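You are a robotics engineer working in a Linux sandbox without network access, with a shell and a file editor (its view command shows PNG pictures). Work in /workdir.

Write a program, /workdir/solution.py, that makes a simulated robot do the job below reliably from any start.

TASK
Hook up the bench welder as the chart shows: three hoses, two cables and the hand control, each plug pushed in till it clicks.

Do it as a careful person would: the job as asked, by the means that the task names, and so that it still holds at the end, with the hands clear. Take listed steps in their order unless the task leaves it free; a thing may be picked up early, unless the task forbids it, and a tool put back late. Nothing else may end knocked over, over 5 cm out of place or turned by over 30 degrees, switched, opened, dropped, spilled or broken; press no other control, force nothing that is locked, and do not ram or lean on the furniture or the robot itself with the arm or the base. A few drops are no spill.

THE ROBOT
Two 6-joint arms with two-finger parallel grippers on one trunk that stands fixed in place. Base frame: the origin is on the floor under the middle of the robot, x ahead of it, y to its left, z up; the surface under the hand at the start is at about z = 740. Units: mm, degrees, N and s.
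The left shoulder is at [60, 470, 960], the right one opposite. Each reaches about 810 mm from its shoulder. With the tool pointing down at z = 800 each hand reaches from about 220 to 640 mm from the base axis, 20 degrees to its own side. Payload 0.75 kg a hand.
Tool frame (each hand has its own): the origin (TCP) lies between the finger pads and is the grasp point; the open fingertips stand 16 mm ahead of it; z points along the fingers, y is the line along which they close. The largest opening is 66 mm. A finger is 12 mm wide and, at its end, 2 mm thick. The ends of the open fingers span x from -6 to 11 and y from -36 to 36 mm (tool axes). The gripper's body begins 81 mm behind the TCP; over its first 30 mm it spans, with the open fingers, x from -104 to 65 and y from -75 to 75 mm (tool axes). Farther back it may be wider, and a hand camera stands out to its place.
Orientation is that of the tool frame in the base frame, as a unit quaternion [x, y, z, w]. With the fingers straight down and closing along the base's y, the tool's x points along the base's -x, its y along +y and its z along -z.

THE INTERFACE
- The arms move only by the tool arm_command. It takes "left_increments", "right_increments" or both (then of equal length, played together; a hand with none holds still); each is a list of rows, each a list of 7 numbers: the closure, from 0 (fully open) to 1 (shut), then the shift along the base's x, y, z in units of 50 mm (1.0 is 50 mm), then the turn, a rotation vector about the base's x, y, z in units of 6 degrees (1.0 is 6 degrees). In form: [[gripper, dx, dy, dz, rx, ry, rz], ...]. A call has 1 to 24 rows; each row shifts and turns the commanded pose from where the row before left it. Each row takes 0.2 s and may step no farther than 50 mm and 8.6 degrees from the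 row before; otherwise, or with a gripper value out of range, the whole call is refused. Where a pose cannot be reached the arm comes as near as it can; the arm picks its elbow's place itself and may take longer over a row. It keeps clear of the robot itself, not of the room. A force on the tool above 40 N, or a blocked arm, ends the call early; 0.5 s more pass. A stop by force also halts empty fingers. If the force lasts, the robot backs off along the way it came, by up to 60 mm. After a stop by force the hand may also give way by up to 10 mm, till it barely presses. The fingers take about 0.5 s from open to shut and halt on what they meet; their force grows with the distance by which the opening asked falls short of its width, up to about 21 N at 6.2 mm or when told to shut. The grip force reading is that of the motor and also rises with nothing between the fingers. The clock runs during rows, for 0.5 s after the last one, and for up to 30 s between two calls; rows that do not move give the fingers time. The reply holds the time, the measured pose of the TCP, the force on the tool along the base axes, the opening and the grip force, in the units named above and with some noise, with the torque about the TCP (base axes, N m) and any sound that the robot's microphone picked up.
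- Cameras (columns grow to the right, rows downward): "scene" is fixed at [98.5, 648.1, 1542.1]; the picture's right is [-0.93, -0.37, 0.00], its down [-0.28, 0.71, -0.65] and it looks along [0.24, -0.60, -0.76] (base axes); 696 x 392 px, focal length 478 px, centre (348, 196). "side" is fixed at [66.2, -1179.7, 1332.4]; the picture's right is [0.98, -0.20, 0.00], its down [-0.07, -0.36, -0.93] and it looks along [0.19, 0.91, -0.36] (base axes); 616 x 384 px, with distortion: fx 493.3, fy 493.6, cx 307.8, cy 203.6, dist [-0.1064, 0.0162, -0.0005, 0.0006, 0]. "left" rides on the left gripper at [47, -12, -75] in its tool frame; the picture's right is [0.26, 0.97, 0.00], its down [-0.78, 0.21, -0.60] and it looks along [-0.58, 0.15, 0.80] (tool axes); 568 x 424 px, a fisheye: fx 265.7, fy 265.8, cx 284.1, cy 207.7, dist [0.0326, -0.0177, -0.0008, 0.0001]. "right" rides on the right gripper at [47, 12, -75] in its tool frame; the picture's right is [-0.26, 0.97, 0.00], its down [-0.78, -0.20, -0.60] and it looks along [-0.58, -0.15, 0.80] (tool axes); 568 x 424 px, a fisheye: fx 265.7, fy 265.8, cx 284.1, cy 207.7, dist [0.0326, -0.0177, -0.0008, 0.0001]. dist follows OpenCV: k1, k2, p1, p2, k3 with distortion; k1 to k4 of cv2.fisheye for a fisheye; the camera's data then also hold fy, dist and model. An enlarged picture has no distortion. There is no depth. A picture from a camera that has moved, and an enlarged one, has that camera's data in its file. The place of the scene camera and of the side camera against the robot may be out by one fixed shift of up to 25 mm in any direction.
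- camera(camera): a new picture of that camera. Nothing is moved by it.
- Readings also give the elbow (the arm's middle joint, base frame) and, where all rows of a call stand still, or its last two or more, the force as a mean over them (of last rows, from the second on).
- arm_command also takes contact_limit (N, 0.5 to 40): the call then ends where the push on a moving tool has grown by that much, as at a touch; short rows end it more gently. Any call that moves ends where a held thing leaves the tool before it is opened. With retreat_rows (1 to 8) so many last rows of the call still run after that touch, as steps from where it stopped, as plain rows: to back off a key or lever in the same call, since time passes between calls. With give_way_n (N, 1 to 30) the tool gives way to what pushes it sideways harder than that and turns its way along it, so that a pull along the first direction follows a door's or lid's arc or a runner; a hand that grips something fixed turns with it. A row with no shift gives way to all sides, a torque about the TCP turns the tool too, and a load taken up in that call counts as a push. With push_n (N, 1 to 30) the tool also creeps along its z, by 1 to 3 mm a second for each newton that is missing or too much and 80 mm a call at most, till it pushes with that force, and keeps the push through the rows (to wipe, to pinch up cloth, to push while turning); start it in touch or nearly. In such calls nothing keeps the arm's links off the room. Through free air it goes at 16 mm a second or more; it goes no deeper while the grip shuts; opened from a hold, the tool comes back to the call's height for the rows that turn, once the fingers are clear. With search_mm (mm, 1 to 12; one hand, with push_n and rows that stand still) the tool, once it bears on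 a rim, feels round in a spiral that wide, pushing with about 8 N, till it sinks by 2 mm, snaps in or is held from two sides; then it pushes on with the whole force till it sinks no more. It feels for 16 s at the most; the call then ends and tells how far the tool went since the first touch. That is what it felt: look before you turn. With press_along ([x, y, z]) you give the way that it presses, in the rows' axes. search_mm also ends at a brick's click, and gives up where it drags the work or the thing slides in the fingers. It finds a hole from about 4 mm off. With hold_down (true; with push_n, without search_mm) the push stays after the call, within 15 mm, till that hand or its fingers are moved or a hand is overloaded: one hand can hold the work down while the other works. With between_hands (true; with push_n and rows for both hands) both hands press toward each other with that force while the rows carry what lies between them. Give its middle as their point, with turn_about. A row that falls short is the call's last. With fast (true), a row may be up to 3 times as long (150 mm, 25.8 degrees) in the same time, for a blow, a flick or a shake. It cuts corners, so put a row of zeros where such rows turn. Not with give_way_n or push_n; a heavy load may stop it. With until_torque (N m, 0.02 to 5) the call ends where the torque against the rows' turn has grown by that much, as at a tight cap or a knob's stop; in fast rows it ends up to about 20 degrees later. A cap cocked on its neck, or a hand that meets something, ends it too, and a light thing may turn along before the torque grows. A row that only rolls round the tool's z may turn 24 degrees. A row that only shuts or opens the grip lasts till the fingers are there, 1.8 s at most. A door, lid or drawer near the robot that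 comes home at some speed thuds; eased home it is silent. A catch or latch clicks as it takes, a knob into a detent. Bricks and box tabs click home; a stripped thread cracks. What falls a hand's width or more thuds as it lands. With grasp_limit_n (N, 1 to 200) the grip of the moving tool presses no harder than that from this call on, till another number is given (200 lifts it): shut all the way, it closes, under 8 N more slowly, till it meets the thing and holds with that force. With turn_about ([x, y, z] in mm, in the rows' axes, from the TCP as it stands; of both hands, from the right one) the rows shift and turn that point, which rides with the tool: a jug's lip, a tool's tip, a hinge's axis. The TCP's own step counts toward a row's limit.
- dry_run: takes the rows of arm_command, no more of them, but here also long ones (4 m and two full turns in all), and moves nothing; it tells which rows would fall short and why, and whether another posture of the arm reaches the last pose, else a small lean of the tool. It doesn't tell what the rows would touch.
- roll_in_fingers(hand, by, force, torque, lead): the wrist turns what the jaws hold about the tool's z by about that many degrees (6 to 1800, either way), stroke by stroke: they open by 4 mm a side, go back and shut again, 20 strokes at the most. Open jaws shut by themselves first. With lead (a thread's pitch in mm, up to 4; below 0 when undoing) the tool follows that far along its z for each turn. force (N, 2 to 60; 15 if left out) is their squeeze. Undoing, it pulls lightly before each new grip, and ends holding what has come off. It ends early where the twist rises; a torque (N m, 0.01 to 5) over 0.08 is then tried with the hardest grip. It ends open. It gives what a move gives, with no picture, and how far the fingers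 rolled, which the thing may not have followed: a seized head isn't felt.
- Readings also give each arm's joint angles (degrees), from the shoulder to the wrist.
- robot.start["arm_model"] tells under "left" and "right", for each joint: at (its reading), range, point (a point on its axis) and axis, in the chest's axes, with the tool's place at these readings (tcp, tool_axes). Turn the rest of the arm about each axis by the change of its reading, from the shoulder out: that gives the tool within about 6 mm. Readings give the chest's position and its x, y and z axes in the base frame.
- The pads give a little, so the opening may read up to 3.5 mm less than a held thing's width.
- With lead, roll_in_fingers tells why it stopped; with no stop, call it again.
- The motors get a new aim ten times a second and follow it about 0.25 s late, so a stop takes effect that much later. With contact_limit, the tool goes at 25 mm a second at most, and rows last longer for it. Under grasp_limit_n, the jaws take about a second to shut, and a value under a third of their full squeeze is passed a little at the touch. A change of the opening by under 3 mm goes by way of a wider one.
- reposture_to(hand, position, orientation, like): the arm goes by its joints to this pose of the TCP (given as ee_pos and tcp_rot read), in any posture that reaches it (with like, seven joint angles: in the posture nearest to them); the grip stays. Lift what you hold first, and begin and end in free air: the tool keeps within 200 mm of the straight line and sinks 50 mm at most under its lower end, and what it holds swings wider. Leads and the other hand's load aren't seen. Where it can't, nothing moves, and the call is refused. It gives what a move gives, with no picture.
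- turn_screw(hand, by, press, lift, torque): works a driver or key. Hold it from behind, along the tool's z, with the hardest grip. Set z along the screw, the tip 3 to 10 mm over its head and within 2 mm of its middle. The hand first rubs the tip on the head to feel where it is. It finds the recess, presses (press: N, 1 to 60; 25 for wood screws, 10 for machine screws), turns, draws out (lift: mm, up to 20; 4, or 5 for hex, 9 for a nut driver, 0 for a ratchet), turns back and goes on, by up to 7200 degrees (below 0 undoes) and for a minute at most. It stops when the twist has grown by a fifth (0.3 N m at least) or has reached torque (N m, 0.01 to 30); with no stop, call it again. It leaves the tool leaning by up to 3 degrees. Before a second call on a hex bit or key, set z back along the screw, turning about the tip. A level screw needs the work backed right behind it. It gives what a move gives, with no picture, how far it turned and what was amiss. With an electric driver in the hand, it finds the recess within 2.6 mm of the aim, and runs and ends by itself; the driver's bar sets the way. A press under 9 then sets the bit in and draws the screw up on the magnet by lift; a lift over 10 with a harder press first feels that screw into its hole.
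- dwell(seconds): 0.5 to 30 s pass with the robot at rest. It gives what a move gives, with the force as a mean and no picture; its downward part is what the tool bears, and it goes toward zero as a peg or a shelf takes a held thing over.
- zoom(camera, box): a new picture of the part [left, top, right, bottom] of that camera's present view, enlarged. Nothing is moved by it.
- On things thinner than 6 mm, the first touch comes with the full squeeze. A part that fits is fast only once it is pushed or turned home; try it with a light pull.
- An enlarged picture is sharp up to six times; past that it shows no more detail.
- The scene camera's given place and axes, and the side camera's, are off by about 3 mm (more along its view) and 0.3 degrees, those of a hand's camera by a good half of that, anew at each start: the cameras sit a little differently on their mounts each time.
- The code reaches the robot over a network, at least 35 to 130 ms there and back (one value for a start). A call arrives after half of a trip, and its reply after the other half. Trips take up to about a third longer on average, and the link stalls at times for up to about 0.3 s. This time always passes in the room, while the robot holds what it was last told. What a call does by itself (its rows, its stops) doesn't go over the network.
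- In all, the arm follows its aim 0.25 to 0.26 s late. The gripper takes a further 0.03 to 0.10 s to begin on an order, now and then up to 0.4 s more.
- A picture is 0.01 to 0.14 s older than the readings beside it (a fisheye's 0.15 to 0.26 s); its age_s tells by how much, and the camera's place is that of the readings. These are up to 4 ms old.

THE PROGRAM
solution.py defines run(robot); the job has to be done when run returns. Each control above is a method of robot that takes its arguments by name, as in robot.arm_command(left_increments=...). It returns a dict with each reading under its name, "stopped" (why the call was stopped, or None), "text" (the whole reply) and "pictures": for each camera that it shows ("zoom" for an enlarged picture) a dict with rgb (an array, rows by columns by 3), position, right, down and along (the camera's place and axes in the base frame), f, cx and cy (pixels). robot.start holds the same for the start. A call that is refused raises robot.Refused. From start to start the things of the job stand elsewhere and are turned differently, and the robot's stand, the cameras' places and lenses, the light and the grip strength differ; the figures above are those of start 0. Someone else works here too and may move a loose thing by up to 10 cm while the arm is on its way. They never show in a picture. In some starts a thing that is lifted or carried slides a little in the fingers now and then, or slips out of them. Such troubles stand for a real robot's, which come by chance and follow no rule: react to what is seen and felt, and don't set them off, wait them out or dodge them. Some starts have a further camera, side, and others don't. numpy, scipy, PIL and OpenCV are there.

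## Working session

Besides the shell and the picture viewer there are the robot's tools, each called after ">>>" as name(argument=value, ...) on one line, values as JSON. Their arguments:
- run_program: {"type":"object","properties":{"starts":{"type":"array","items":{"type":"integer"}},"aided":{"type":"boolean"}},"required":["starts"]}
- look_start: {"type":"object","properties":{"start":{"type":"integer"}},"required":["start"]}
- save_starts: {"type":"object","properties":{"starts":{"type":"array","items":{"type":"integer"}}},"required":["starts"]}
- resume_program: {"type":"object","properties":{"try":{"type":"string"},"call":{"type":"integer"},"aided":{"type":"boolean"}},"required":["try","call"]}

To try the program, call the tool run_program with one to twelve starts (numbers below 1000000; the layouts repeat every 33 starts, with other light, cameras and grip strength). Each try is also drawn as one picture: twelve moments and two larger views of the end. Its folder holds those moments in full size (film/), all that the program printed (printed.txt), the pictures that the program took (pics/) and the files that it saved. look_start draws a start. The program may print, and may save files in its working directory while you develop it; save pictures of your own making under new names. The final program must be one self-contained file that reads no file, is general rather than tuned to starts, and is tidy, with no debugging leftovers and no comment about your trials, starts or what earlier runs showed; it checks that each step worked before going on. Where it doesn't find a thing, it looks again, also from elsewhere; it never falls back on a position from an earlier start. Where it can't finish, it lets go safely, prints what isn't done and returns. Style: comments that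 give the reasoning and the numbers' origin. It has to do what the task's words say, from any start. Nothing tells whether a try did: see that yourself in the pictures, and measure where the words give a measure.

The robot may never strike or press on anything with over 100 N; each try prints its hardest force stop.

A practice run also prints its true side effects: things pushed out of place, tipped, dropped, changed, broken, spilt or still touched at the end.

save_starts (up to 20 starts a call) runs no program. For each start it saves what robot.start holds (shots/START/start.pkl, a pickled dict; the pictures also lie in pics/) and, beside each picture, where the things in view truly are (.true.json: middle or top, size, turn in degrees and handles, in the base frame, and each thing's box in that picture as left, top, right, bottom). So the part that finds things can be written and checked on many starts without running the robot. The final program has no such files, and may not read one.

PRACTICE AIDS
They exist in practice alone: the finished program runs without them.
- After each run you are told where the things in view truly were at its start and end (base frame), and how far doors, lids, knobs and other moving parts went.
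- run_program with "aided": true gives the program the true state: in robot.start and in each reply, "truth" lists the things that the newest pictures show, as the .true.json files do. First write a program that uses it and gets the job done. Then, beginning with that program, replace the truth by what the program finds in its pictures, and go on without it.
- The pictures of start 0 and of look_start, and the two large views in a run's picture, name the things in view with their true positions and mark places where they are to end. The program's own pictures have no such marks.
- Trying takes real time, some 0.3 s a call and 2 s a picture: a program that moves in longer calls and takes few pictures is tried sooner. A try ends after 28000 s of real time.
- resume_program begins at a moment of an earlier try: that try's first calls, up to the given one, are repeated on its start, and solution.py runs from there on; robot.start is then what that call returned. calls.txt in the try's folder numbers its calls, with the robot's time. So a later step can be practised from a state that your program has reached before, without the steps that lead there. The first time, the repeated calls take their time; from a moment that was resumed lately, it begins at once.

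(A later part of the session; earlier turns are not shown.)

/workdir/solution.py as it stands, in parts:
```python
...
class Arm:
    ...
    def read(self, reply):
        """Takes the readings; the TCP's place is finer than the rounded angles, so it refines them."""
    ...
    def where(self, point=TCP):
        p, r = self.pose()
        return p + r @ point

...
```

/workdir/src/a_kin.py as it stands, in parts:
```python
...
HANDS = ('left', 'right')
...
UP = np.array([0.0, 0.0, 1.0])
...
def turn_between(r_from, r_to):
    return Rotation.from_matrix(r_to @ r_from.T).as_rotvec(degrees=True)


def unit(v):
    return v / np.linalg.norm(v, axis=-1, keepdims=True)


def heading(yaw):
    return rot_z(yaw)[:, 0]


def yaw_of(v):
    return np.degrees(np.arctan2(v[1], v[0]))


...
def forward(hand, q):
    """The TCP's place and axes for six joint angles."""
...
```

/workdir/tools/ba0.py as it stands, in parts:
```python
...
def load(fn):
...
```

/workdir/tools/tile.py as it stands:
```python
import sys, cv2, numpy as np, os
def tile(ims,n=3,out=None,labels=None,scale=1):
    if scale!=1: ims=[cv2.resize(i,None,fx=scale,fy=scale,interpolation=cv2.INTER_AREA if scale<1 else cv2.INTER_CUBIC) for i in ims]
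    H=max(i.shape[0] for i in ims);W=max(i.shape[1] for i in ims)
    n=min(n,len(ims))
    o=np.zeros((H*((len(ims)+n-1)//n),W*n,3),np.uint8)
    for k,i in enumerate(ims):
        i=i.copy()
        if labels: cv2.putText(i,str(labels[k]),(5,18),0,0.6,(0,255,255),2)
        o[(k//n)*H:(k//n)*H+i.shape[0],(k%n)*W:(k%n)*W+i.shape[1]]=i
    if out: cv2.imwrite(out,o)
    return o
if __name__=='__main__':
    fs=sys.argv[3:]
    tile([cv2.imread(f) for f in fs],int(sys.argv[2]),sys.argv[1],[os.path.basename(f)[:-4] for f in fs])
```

View /workdir/v/a.png

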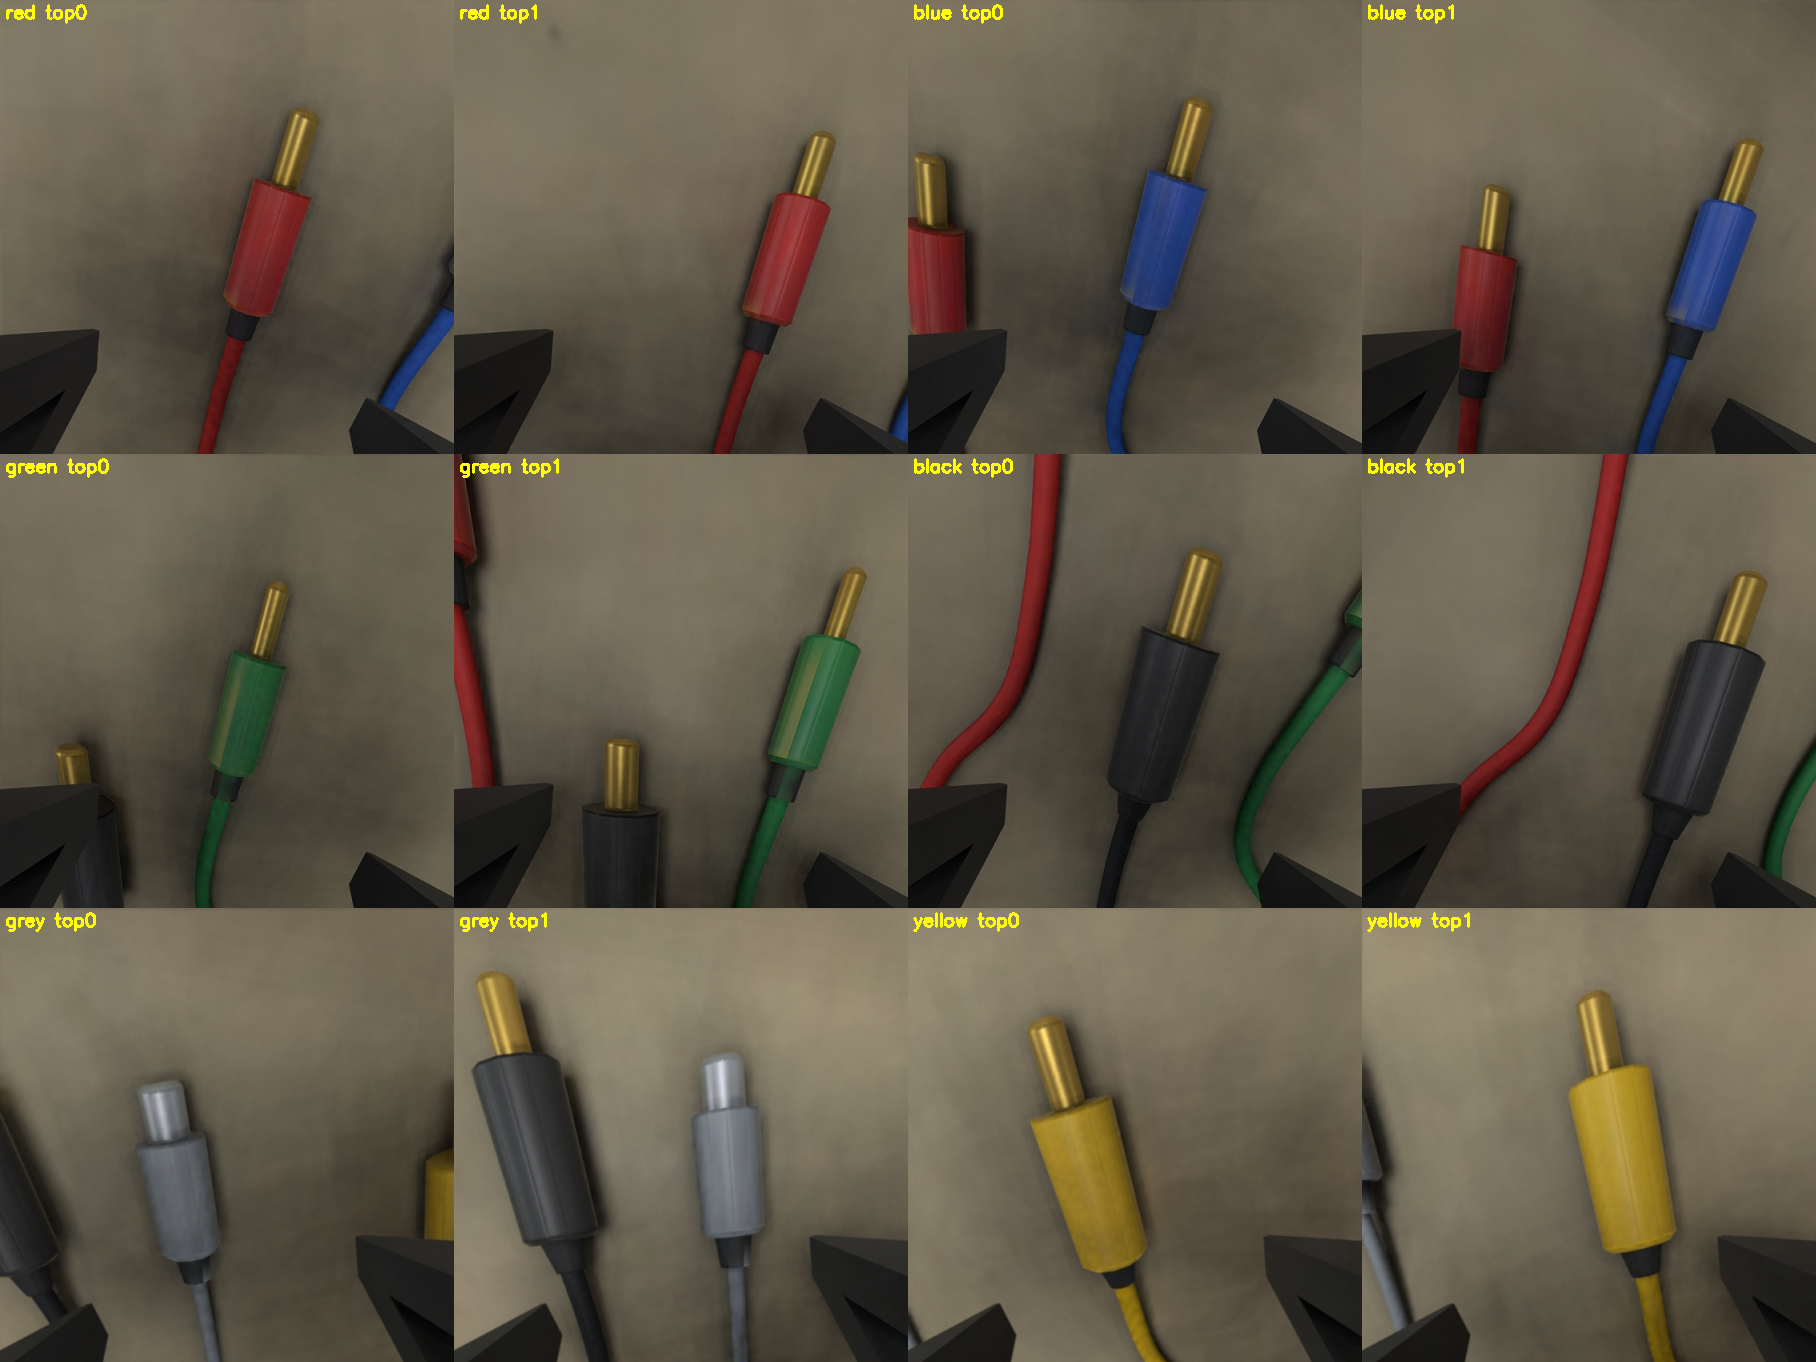

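```bash
cd /workdir && cat > src/c_view.py <<'E'

# ---------------------------------------------------------------------------
# Pictures.  Only enlarged ones are used: they are free of distortion.
# ---------------------------------------------------------------------------
class View:
    """A picture and the place and axes (right, down, along) of the camera that took it."""

    def __init__(self, picture, place, axes):
        self.rgb = np.asarray(picture['rgb'], np.float32)
        self.f = picture['f']
        self.centre = np.array([picture['cx'], picture['cy']]) - 0.5      # as array indices
        self.place, self.axes = place, axes
        self._slopes = {}

    def project(self, points):
        c = (points - self.place) @ self.axes
        return self.centre + self.f * c[..., :2] / np.maximum(c[..., 2:], 1e-3)

    def rays(self, pixels):
        """Directions in the camera's own axes."""
        return np.concatenate([(pixels - self.centre) / self.f, np.ones(pixels.shape[:-1] + (1,))], -1)

    def shows(self, pixels, margin=2):
        size = np.array(self.rgb.shape[1::-1])
        return ((pixels >= margin) & (pixels <= size - 1 - margin)).all(-1)

    def slopes(self, blur):
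        """The gradients of the colours' logarithms, so that edges count alike in shade and light."""
        if blur not in self._slopes:
            smooth = np.log(cv2.GaussianBlur(self.rgb, (0, 0), blur) + 14.0)
            self._slopes[blur] = [cv2.Scharr(smooth, -1, *d) * (2.5 * blur / 32) for d in ((1, 0), (0, 1))]
        return self._slopes[blur]

    def contrast(self, pixels, normals, blur):
        """The strength of an edge across each normal, less what runs the other way."""
        gx, gy = (sample(g, pixels) for g in self.slopes(blur))
        across = np.linalg.norm(gx * normals[..., :1] + gy * normals[..., 1:], axis=-1)
        along = np.linalg.norm(gy * normals[..., :1] - gx * normals[..., 1:], axis=-1)
        return np.maximum(across - along, 0)


def sample(image, pixels):
    """Interpolated values at any array of pixel places."""
    flat = np.clip(pixels.reshape(-1, 2), -9, 9999).astype(np.float32)
    padded = np.concatenate([flat, np.zeros((-len(flat) % 512, 2), np.float32)]).reshape(-1, 512, 2)
    values = cv2.remap(image, padded, None, cv2.INTER_LINEAR, borderMode=cv2.BORDER_REPLICATE)
    return values.reshape((-1,) + image.shape[2:])[:len(flat)].reshape(pixels.shape[:-1] + image.shape[2:])


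def seek_edges(view, pixels, normals, reach, blur):
    """For each pixel, the distance along its normal to the likeliest edge, and that edge's strength."""
    steps = np.linspace(-reach, reach, 25)
    strength = view.contrast(pixels[:, None] + steps[:, None] * normals[:, None], normals[:, None], blur)
    peak = np.zeros_like(strength, bool)
    peak[:, 1:-1] = (strength[:, 1:-1] >= strength[:, :-2]) & (strength[:, 1:-1] > strength[:, 2:])
    best = np.argmax(peak * np.sqrt(strength) * np.exp(-(steps / reach) ** 2), 1).clip(1, len(steps) - 2)
    rows = np.arange(len(pixels))
    before, at, after = (strength[rows, best + k] for k in (-1, 0, 1))
    shift = np.clip(0.5 * (after - before) / np.maximum(2 * at - before - after, 1e-6), -1, 1)
    return steps[best] + shift * (steps[1] - steps[0]), at * peak[rows, best] * view.shows(pixels)

E
cat > src/d_plug.py <<'E'

# ---------------------------------------------------------------------------
# A plug is a solid of revolution.  Its pose is the middle of its body's front
# face and the axis towards the pin's tip.
# ---------------------------------------------------------------------------
class Shape:
    def __init__(self, pin, pin_radius, body, radius, sleeve, sleeve_radii, lead_radius, bevel=1.2, nose=1.5):
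        self.pin, self.pin_radius, self.body, self.radius = pin, pin_radius, body, radius
        end = -body - sleeve
        self.length = pin - end
        self.profile = np.array([
            (pin, pin_radius - nose), (pin - nose, pin_radius), (0, pin_radius), (0, radius),
            (bevel - body, radius), (-body, radius - bevel), (-body, sleeve_radii[0]),
            (end, sleeve_radii[1]), (end, lead_radius), (end - 60, lead_radius + 2)])

    def outline(self, eye):
        """Points of the edges that show from eye (in the plug's axes, x to the tip), their tangents,
        and the number of the profile's corner that each belongs to (plus a half along the flanks)."""
        points, tangents, parts = [], [], []
        for k, (s, r) in enumerate(self.profile[:-2]):
            a = np.linspace(0, 2 * np.pi, int(6 * r) + 8, endpoint=False)
            points.append(np.c_[np.full_like(a, s), r * np.cos(a), r * np.sin(a)])
            tangents.append(np.c_[0 * a, -np.sin(a), np.cos(a)])
            parts.append(np.full_like(a, k))
        for k in (1, 3, 6):
            (s0, r0), (s1, r1) = self.profile[k:k + 2]
            slope = (r1 - r0) / (s1 - s0)
            grazing = (r0 + slope * (eye[0] - s0)) / np.hypot(eye[1], eye[2])
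            t = np.linspace(0.1, 0.9, int((s0 - s1) / 1.5))[:, None]
            for side in (-1, 1) if abs(grazing) < 1 else ():
                a = np.arctan2(eye[2], eye[1]) + side * np.arccos(grazing)
                p0, p1 = (np.array([s, r * np.cos(a), r * np.sin(a)]) for s, r in self.profile[k:k + 2])
                points.append(p0 + t * (p1 - p0))
                tangents.append(np.tile(unit(p1 - p0), (len(t), 1)))
                parts.append(np.full(len(t), k + 0.5))
        points, tangents, parts = map(np.concatenate, (points, tangents, parts))
        ray = points[:, None] + np.linspace(0.6, 70, 90)[:, None] * unit(eye - points)[:, None]
        solid = np.interp(-ray[..., 0], -self.profile[:, 0] + 1e-6 * np.arange(10), self.profile[:, 1], 0, 0)
        seen = (np.hypot(ray[..., 1], ray[..., 2]) > solid - 0.03).all(1)
        return points[seen], tangents[seen], parts[seen]


def plug_axes(axis):
    side = unit(np.cross(UP, axis))
    return np.c_[axis, side, np.cross(axis, side)]


def moved(front, axis, change, pivot):
    """The pose after a change (along, sideways, up in mm; yaw, pitch in degrees) about a point of the axis."""
    axes = plug_axes(axis)
    change = np.asarray(change, float)
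    new_axis = unit(axis + np.tan(np.radians(change[..., 3:5])) @ axes[:, 1:].T)
    return front + pivot * axis + change[..., :3] @ axes.T - pivot * new_axis, new_axis


def drawn(view, points, front, axis):
    """The pixels of points given in the plug's axes, for one pose or an array of them."""
    side = unit(np.cross(UP, axis))
    axes = np.stack([axis, side, np.cross(axis, side)], -2)
    return view.project(front[..., None, :] + points @ axes)


def normals_of(view, points, tangents, front, axis):
    pixels = drawn(view, points, front, axis)
    along = unit(drawn(view, points + 0.1 * tangents, front, axis) - pixels)
    return pixels, along[:, ::-1] * [1, -1]

E
cat > tools/lib.py <<'E'
import sys,glob,pickle,re
_src=''.join(open(f).read() for f in sorted(glob.glob('/workdir/src/[a-w]_*.py')))
exec(compile(_src,'/tmp/_all.py','exec')); open('/tmp/_all.py','w').write(_src)
np.set_printoptions(precision=2,suppress=True,linewidth=220)
from tile import tile
def u8(v): return np.ascontiguousarray(v.rgb[...,::-1].clip(0,255).astype(np.uint8))
def dots(im,px,col=(0,255,255),r=1):
    for p in px.reshape(-1,2):
        if np.abs(p).max()<5000: cv2.circle(im,(int(p[0]*8),int(p[1]*8)),int(8*r),col,-1,cv2.LINE_AA,3)
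    return im
E
cat > tools/prof.py <<'E'
from lib import *
from scipy.optimize import least_squares
OFF={'left':np.array([1.22,-.36,-.81,-1.18,-.36,5.14]),'right':np.array([-.59,-2.09,.53,2.06,1.21,-5.4])}
L=pickle.load(open('../runs/017_start0/log.pkl','rb'))+pickle.load(open('../runs/016_start0/log.pkl','rb'))
def mk(l):
    p,R=forward(l['hand'],l['q']); pic=l['pic']; Rc=np.c_[pic['right'],pic['down'],pic['along']]
    mp,mR=R.T@(pic['position']-p),R.T@Rc
    p,R=forward(l['hand'],l['q']+OFF[l['hand']]); v=View(pic,p+R@mp,R@mR); v.m=np.r_[mp,mR[:,2],mR[:,0]]; return v
for h in HANDS:
    M=np.array([mk(l).m for l in L if l['hand']==h]); print(np.round(M.mean(0),4).tolist(),M.std(0).round(4).tolist())
G={'red':((356,385,748),14,[16,3.5,32,7.87,9,4.8,4,3,1.2,1.5]),'blue':((395,331,748),12,[16,3.5,32,7.87,9,4.8,4,3,1.2,1.5]),'green':((392,41,747),-1,[15,3,31,7.37,9,4.5,3.8,3,1.2,1.5]),
 'black':((336,83,751),10,[18,4.5,42,10.82,9,6.6,4.3,3.5,1.2,1.5]),'yellow':((360,-278,751),15,[18,4.5,42,10.82,9,6.6,4.3,3.5,1.2,1.5]),'grey':((371,-193,749),14,[12,5.5,32,8.85,9,5.2,3.5,2.5,1.2,1.5])}
def S(x): return Shape(x[0],x[1],x[2],x[3],x[4],x[5:7],x[7],x[8],x[9])
ims=[];labs=[]
rng=np.random.default_rng(0)
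for n,(c,yaw,x0) in G.items():
    V=[mk(l) for l in L if l['tag'] in [n+' '+k for k in('top0','top1','pre45','pre20')]]
    x0=np.array(x0,float); sh=S(x0); P=[]
    for v in V:
        ax=heading(yaw); fr=np.array(c)+[0,-5.5,3]+ax*(sh.length/2-sh.pin)
        for blur,sd in ((6,[5,5,4,3,1]),(5,[3,3,3,2,1]),(3,[1,1,2,1,1]),(2,[.5,.5,1,.5,.5])):
            pts,tan,parts=sh.outline(plug_axes(ax).T@(v.place-fr)); px,nm=normals_of(v,pts,tan,fr,ax)
            ch=rng.normal(size=(3000,5))*sd; ch[0]=0; F,A=moved(fr,ax,ch,-15)
            sc=np.minimum(v.contrast(drawn(v,pts,F,A),nm,blur),0.35).mean(1); fr,ax=F[sc.argmax()],A[sc.argmax()]
        P.append((fr,ax))
    x=x0.copy()
    for reach in (8,6,4,3,2.5,2,2):
        sh=S(x); D=[]
        for v,(fr,ax) in zip(V,P):
            pts,tan,parts=sh.outline(plug_axes(ax).T@(v.place-fr)); px,nm=normals_of(v,pts,tan,fr,ax)
            d,st=seek_edges(v,px,nm,reach,1.2)
            k=parts.astype(int); r=np.hypot(pts[:,1],pts[:,2]); pr=sh.profile
            t=np.where(parts%1>0,(pts[:,0]-pr[k,0])/(pr[k+1,0]-pr[k,0]+1e-9),0)
            D.append((k,t,pts[:,1:]/r[:,None],px+d[:,None]*nm,nm,np.minimum(st/0.15,1),parts))
        def pp(x,k,t,u):
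            pr=S(x).profile; sr=pr[k]+t[:,None]*(pr[k+1]-pr[k]); return np.c_[sr[:,0],u*sr[:,1:]]
        def f(z):
            out=[(z[:10]-x0)/np.array([3,1,3,.001,3,1,1,.01,.7,.7])*.3]
            for v,(fr,ax),(k,t,u,tg,nm,w,parts),ch in zip(V,P,D,z[10:].reshape(-1,5)):
                out.append(((drawn(v,pp(z[:10],k,t,u),*moved(fr,ax,ch,-15))-tg)*nm).sum(1)*w)
            return np.concatenate(out)
        r=least_squares(f,np.r_[x,np.zeros(5*len(V))],loss='cauchy',f_scale=reach/3,max_nfev=15); x=r.x[:10]
        P=[moved(fr,ax,ch,-15) for (fr,ax),ch in zip(P,r.x[10:].reshape(-1,5))]
    print(n,x,'len',S(x).length.round(2),'rms',np.median(np.abs(r.fun)).round(2))
    for v,(fr,ax),d in zip(V,P,D):
        print('    ',fr-ax*(S(x).length/2-x[0])-c,round(yaw_of(ax)-yaw,2),np.degrees(ax[2]).round(2))
        px=drawn(v,pp(x,*d[:3]),fr,ax); m=px.mean(0).astype(int).clip(200,368); ims.append(dots(u8(v),px)[m[1]-200:m[1]+200,m[0]-150:m[0]+150]); labs.append(n)
tile(ims,8,'/workdir/v/a.png',labs,1)
E
cd tools && time python3 prof.py
```

```text
[47.0047, -12.509, -75.9503, -0.5774, 0.1524, 0.8021, 0.2559, 0.9667, 0.0005] [0.3732, 0.4224, 0.1791, 0.0005, 0.0005, 0.0003, 0.0008, 0.0002, 0.0005]
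[47.6718, 12.5446, -74.2241, -0.5772, -0.1533, 0.8021, -0.2569, 0.9664, -0.0001] [0.278, 0.4118, 0.1615, 0.0002, 0.0013, 0.0003, 0.0014, 0.0004, 0.0006]
red [16.2   3.5  32.22  7.87  8.99  4.71  4.24  3.    1.52  0.79] len 57.41 rms 0.35
     [ 6.26 -4.81  4.3 ] -0.95 -1.16
     [ 6.9  -4.8   4.89] -0.93 0.1
     [ 6.14 -4.98  4.99] -0.67 -0.31
     [ 6.06 -4.7   5.38] -0.6 -0.26
blue [15.98  3.5  31.96  7.87  8.79  4.85  4.15  3.    1.51  0.69] len 56.73 rms 0.31
     [ 5.7  -5.9   6.34] -1.07 -1.8
     [ 6.06 -5.5   6.8 ] -1.1 -0.34
green [15.33  2.69 30.3   7.37  9.03  4.43  4.24  3.    1.5   0.02] len 54.66 rms 0.3
     [-1.37 -5.92  4.79] -1.39 -4.28
     [-0.32 -6.29  6.77] -0.32 0.16
     [-0.15 -5.93  7.59] -0.47 -0.25
     [-0.8  -5.7   7.82] -0.29 -0.39
black [18.98  4.48 42.71 10.82  9.15  6.42  4.24  3.5   1.42  1.9 ] len 70.84 rms 0.44
     [-0.03 -6.53  3.18] -1.17 -1.36
     [ 1.15 -7.07  3.74] -1.01 -0.57
     [ 0.27 -5.95  5.87] -0.85 -0.62
     [-0.67 -5.68  6.1 ] -0.72 -0.6
yellow [17.77  4.41 41.76 10.82  8.88  6.44  4.26  3.5   1.5   1.06] len 68.41 rms 0.32
     [-2.13  3.07  9.3 ] -0.18 0.81
     [-2.39  1.92  8.19] -0.42 1.28
     [ 0.   -0.59  8.04] -0.34 1.12
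     [ 0.09 -1.02  8.84] -0.42 1.49
grey [11.37  5.3  30.2   8.85  9.24  5.39  3.8   2.5   1.19  0.04] len 50.81 rms 0.21
     [-8.83 -0.23  5.09] -6.66 -6.93
     [-6.94 -1.69  6.05] -7.45 -0.65
     [-6.44 -4.07  9.75] -7.57 2.81
     [-4.97 -4.22  8.92] -7.62 3.8
real	0m33.322s
user	0m48.166s
sys	0m1.421s
```

View /workdir/v/a.png

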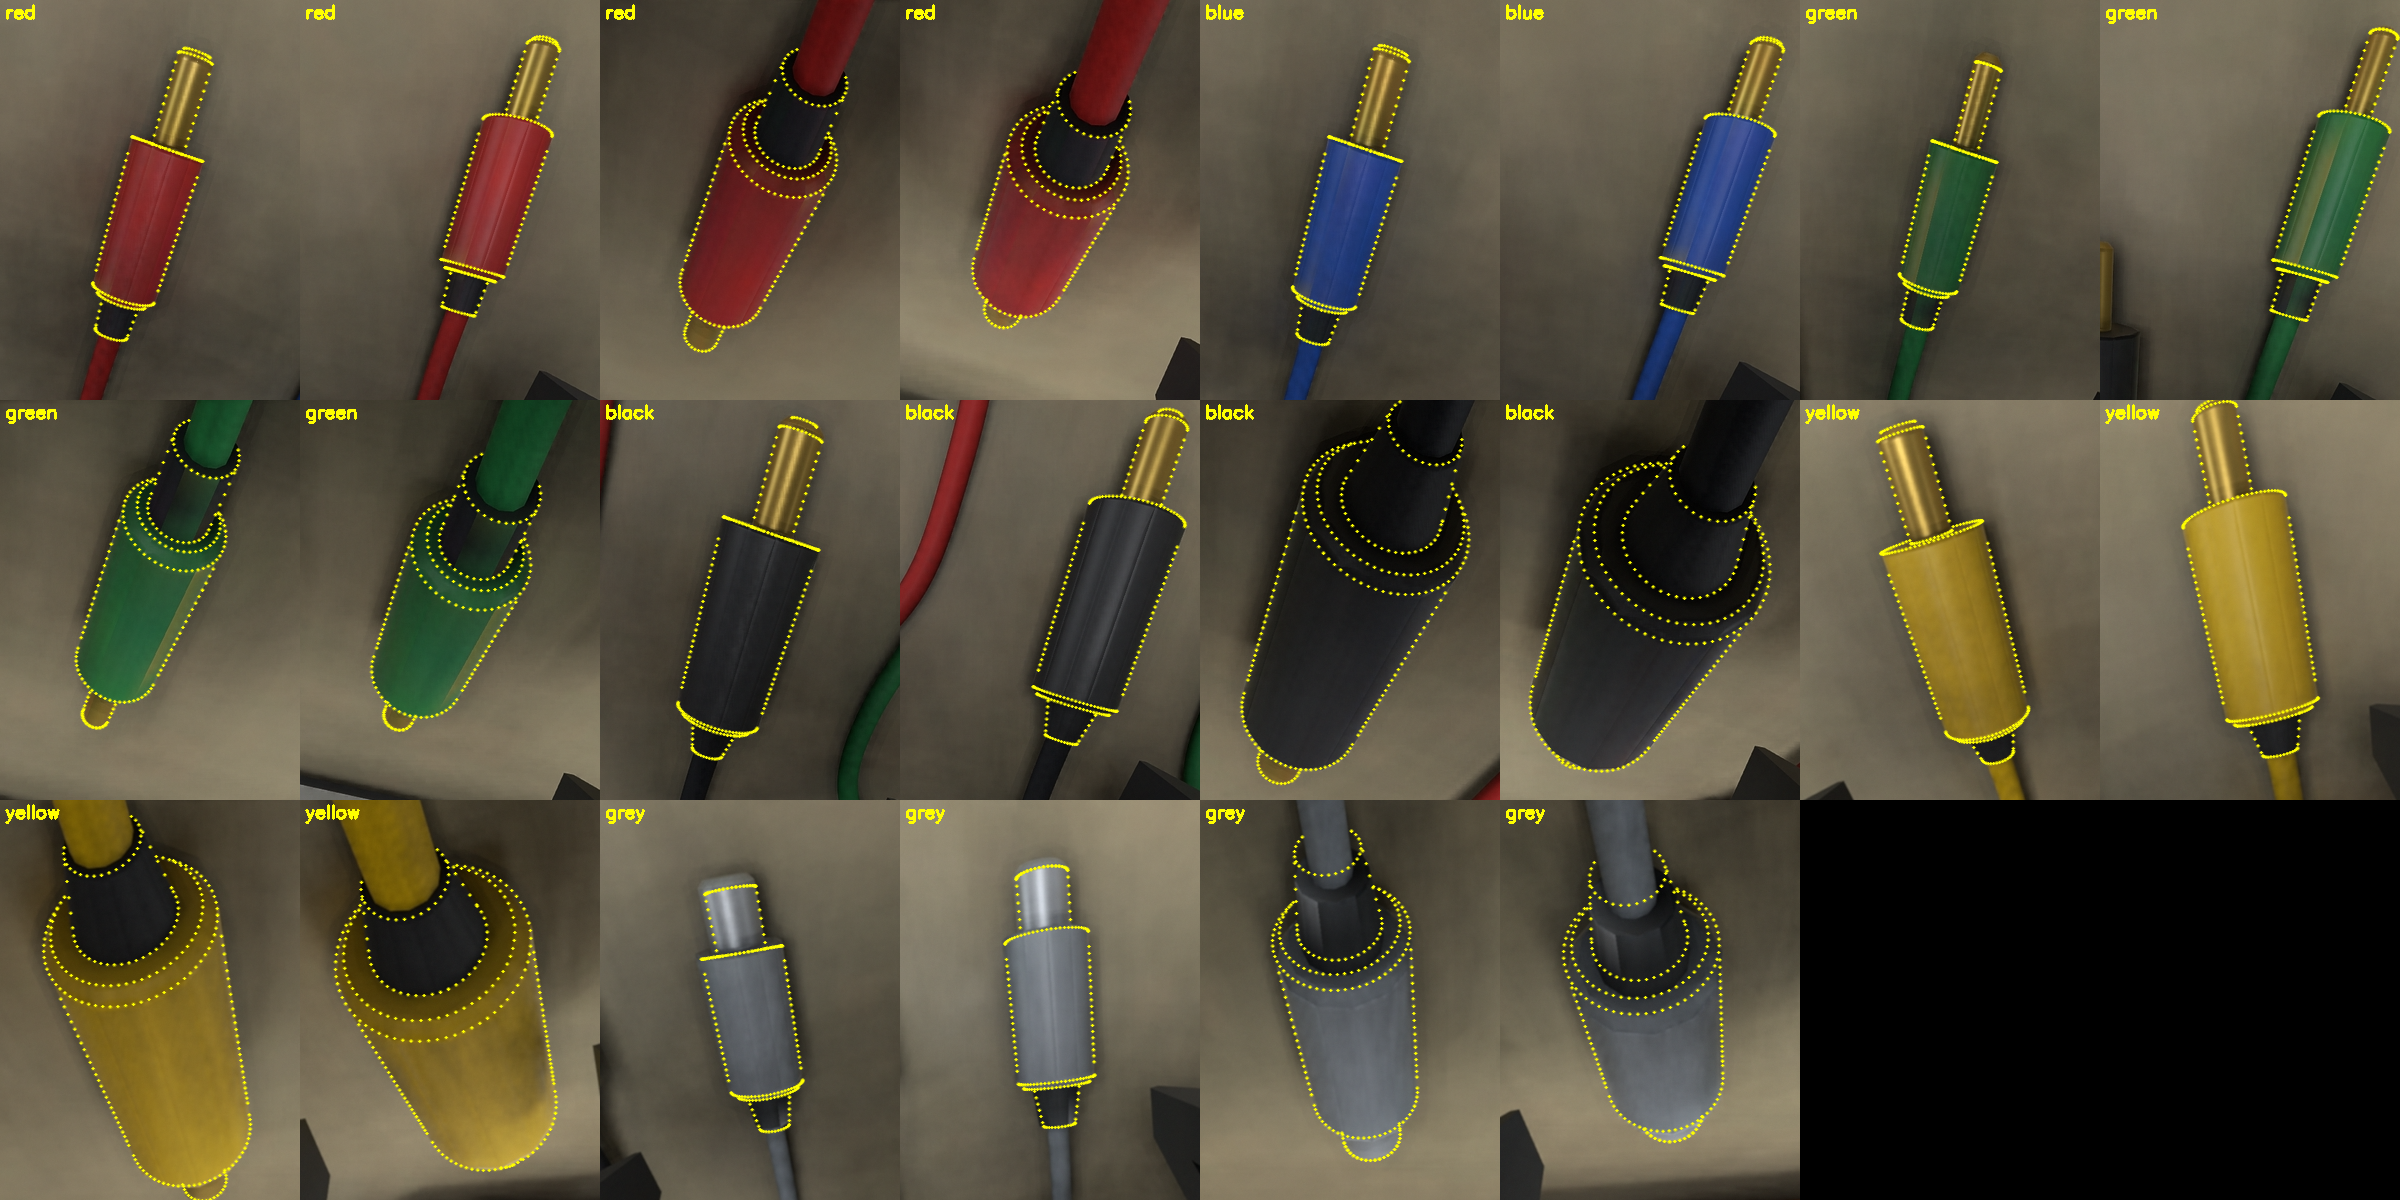

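```bash
cd /workdir/tools && cat > t1.py <<'E'
from lib import *
L=pickle.load(open('../runs/016_start0/log.pkl','rb'))
for l in L[:20]:
    p,R=forward(l['hand'],l['q']); pic=l['pic']; Rc=np.c_[pic['right'],pic['down'],pic['along']]
    print(l['tag'],R.T@(pic['position']-p),(R.T@Rc)[:,2]*100, pic['age_s'])
L=pickle.load(open('../runs/009_start0/log.pkl','rb'))
for t,r in L:
    if 'left_ee_pos' in r:
        q=np.delete(np.array(r['left_joint angles']),2); p,R=forward('left',q)
        print(r['left_ee_pos']-p, turn_between(R,Rotation.from_quat(r['left_tcp_rot']).as_matrix()), np.array(r['chest position'])-[0,0,960])
E
python3 t1.py
```

```text
red top [ 47.3  -12.91 -75.88] [-57.8   15.26  80.17] 0.213
red pre45 [ 46.7  -12.05 -75.73] [-57.65  15.26  80.26] 0.227
red pre20 [ 46.45 -12.26 -75.87] [-57.74  15.19  80.22] 0.216
red held [ 46.69 -12.01 -75.68] [-57.68  15.27  80.25] 0.229
red stand [ 46.59 -11.97 -75.97] [-57.79  15.21  80.19] 0.237
green top [ 46.99 -12.95 -76.17] [-57.75  15.21  80.22] 0.206
green pre45 [ 46.69 -11.99 -75.92] [-57.74  15.18  80.22] 0.237
green pre20 [ 46.83 -12.15 -75.91] [-57.68  15.33  80.24] 0.227
green held [ 46.44 -12.12 -75.58] [-57.75  15.27  80.2 ] 0.206
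green stand [ 46.57 -12.19 -75.81] [-57.76  15.18  80.21] 0.208
black top [ 47.23 -13.05 -76.13] [-57.82  15.26  80.15] 0.227
black pre45 [ 46.75 -12.36 -75.74] [-57.71  15.29  80.23] 0.235
black pre20 [ 47.03 -11.95 -75.95] [-57.74  15.2   80.22] 0.234
black held [ 46.5  -11.95 -76.2 ] [-57.75  15.22  80.2 ] 0.223
black stand [ 47.14 -12.72 -75.84] [-57.58  15.28  80.32] 0.235
grey top [ 47.43  12.17 -74.08] [-57.69 -15.51  80.19] 0.19
grey pre45 [ 47.81  12.86 -74.29] [-57.72 -15.26  80.21] 0.205
grey pre20 [ 47.62  13.13 -74.32] [-57.69 -15.3   80.23] 0.194
grey held [ 47.98  12.86 -74.03] [-57.71 -15.24  80.23] 0.18
grey stand [ 47.84  12.96 -74.34] [-57.73 -15.38  80.2 ] 0.192
[ 0.21 -0.21  0.28] [-0.04 -0.17 -0.03] [-0.   0.1 -0.1]
[-0.23  0.01 -0.06] [ 0.02 -0.03 -0.08] [-0.   0.1 -0.1]
[ 0.26  0.05 -0.18] [-0.05 -0.08  0.19] [-0.   0.1 -0.1]
[ 0.02  0.07 -0.2 ] [-0.11  0.01 -0.01] [-0.   0.1 -0.1]
[-0.1   0.14 -0.25] [0.02 0.05 0.02] [-0.1 -0.  -0.1]
[-0.09  0.18  0.02] [-0.07 -0.03  0.18] [-0.1  0.1 -0.1]
[0.01 0.33 0.13] [-0.08 -0.09  0.02] [-0.   0.1 -0.1]
[ 0.35 -0.08  0.18] [-0.04 -0.13 -0.03] [-0.   0.1 -0.1]
[ 0.4  -0.12  0.22] [-0.09 -0.04  0.02] [-0.   0.1 -0.1]
[ 0.12  0.21 -0.27] [0.04 0.02 0.01] [-0.   0.1 -0.1]
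[ 0.64 -0.16  0.49] [-0.01 -0.21  0.01] [-0.   0.1 -0.1]
[ 0.23 -0.21  0.16] [-0.03 -0.06 -0.05] [-0.3 -0.  -0.1]
```

```bash
cd /workdir; ls; ls src tools runs | head -80; cat src/a_kin.py
```

```text
pics
runs
shots
solution.py
src
start0
tools
v
xlib.py
runs:
003_start0
004_start0
005_start0
006_start0
006_start14
006_start5
007_start0
007_start5
008_start0
009_start0
010_start0
011_start0
012_start0
012_start5
013_start0
014_start0
015_start0
015_start5
016_start0
017_start0

src:
a_kin.py
b_arm.py
c_view.py
d_plug.py
x_exp.py

tools:
ba0.py
ba1.py
kin.py
kin2.py
lib.py
mont.py
prof.py
rings0.py
showlog.py
t1.py
tau.py
tau2.py
tile.py
import numpy as np
import cv2
from scipy import ndimage
from scipy.spatial.transform import Rotation

# ---------------------------------------------------------------------------
# Kinematics.  Lengths (mm) and ranges (degrees) are those of the arm_model.
# ---------------------------------------------------------------------------
HANDS = ('left', 'right')
SENSE = {'left': -1.0, 'right': 1.0}      # the arms' roll joints turn in mirrored senses
SHOULDER = {'left': np.array([60.0, 470.0, 960.0]), 'right': np.array([60.0, -470.0, 960.0])}
UPPER_ARM = np.array([59.5, 0.0, 300.0])
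FOREARM = 300.0
WRIST_TO_TCP = 199.7
JOINT_LOW = np.array([-175.0, -104.0, 2.0, -175.0, -105.0, -175.0])
JOINT_HIGH = np.array([175.0, 70.0, 178.0, 175.0, 126.0, 175.0])
UP = np.array([0.0, 0.0, 1.0])


def rot_x(deg):
    c, s = np.cos(np.radians(deg)), np.sin(np.radians(deg))
    return np.array([[1, 0, 0], [0, c, -s], [0, s, c]])


def rot_y(deg):
    c, s = np.cos(np.radians(deg)), np.sin(np.radians(deg))
    return np.array([[c, 0, s], [0, 1, 0], [-s, 0, c]])


def rot_z(deg):
    c, s = np.cos(np.radians(deg)), np.sin(np.radians(deg))
    return np.array([[c, -s, 0], [s, c, 0], [0, 0, 1]])


def turn(rotvec_deg):
    return cv2.Rodrigues(np.radians(np.asarray(rotvec_deg, float)))[0]


def turn_between(r_from, r_to):
    return Rotation.from_matrix(r_to @ r_from.T).as_rotvec(degrees=True)


def unit(v):
    return v / np.linalg.norm(v, axis=-1, keepdims=True)


def heading(yaw):
    return rot_z(yaw)[:, 0]


def yaw_of(v):
    return np.degrees(np.arctan2(v[1], v[0]))


def wrap(deg):
    return (deg + 180.0) % 360.0 - 180.0


def tool_axes(yaw, pitch, roll=0.0):
    """Fingers down, then leaned forward by pitch, rolled about the heading, turned by yaw.

    The hand camera then rides on the near side and looks ahead past the fingers."""
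    return rot_z(yaw) @ rot_x(roll) @ rot_y(-pitch) @ np.diag([-1.0, 1.0, -1.0])


def forward(hand, q):
    """The TCP's place and axes for six joint angles."""
    s = SENSE[hand]
    r = rot_z(s * q[0]) @ rot_y(q[1])
    p = SHOULDER[hand] + r @ UPPER_ARM
    r = r @ rot_y(q[2])
    p = p + FOREARM * r[:, 2]
    r = r @ rot_z(s * q[3]) @ rot_y(q[4]) @ rot_z(s * q[5])
    return p + WRIST_TO_TCP * r[:, 2], r


def place_wrist(hand, wrist):
    """The three big joints that bring the wrist's centre to a point (nan out of reach)."""
    w = wrist - SHOULDER[hand]
    out, span = np.hypot(w[0], w[1]), np.linalg.norm(w)
    upper = np.linalg.norm(UPPER_ARM)
    crank = np.degrees(np.arctan2(UPPER_ARM[0], UPPER_ARM[2]))
    if not abs(upper - FOREARM) < span < upper + FOREARM:
        return np.full(3, np.nan)
    elbow = np.degrees(np.arccos((span ** 2 - upper ** 2 - FOREARM ** 2) / (2 * upper * FOREARM)))
    lift = np.degrees(np.arccos((span ** 2 + upper ** 2 - FOREARM ** 2) / (2 * upper * span)))
    return np.array([SENSE[hand] * yaw_of(w), np.degrees(np.arctan2(out, w[2])) - lift - crank, elbow + crank])


def inverse(hand, p, r, bend=-1.0):
    """Joint angles for a pose.  bend is the sign of the wrist's pitch joint: -1 (hand bent up
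    from the forearm) covers all the work at the bench within the joints' ranges."""
    s = SENSE[hand]
    big = place_wrist(hand, p - WRIST_TO_TCP * r[:, 2])
    m = (rot_z(s * big[0]) @ rot_y(big[1] + big[2])).T @ r
    wrist = np.degrees([s * np.arctan2(bend * m[1, 2], bend * m[0, 2]), bend * np.arccos(np.clip(m[2, 2], -1, 1)),
                        s * np.arctan2(bend * m[2, 1], -bend * m[2, 0])])
    return np.r_[big, wrist]


def bring_point(hand, q, point, goal):
    """q with its three big joints changed so that a point of the tool lies at goal."""
    q = np.array(q, float)
    for _ in range(8):
        p, r = forward(hand, q)
        miss = goal - p - r @ point
        if np.linalg.norm(miss) < 0.01:
            break
        columns = []
        for step in 0.01 * np.eye(6)[:3]:
            p2, r2 = forward(hand, q + step)
            columns.append((p2 - p + (r2 - r) @ point) / 0.01)
        q[:3] += np.clip(np.linalg.lstsq(np.array(columns).T, miss, rcond=None)[0], -15, 15)
    return q


def joint_margin(q):
    """Degrees to the nearest end of a joint's range (-inf out of reach)."""
    return np.min(np.minimum(q - JOINT_LOW, JOINT_HIGH - q)) if np.isfinite(q).all() else -np.inf
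```

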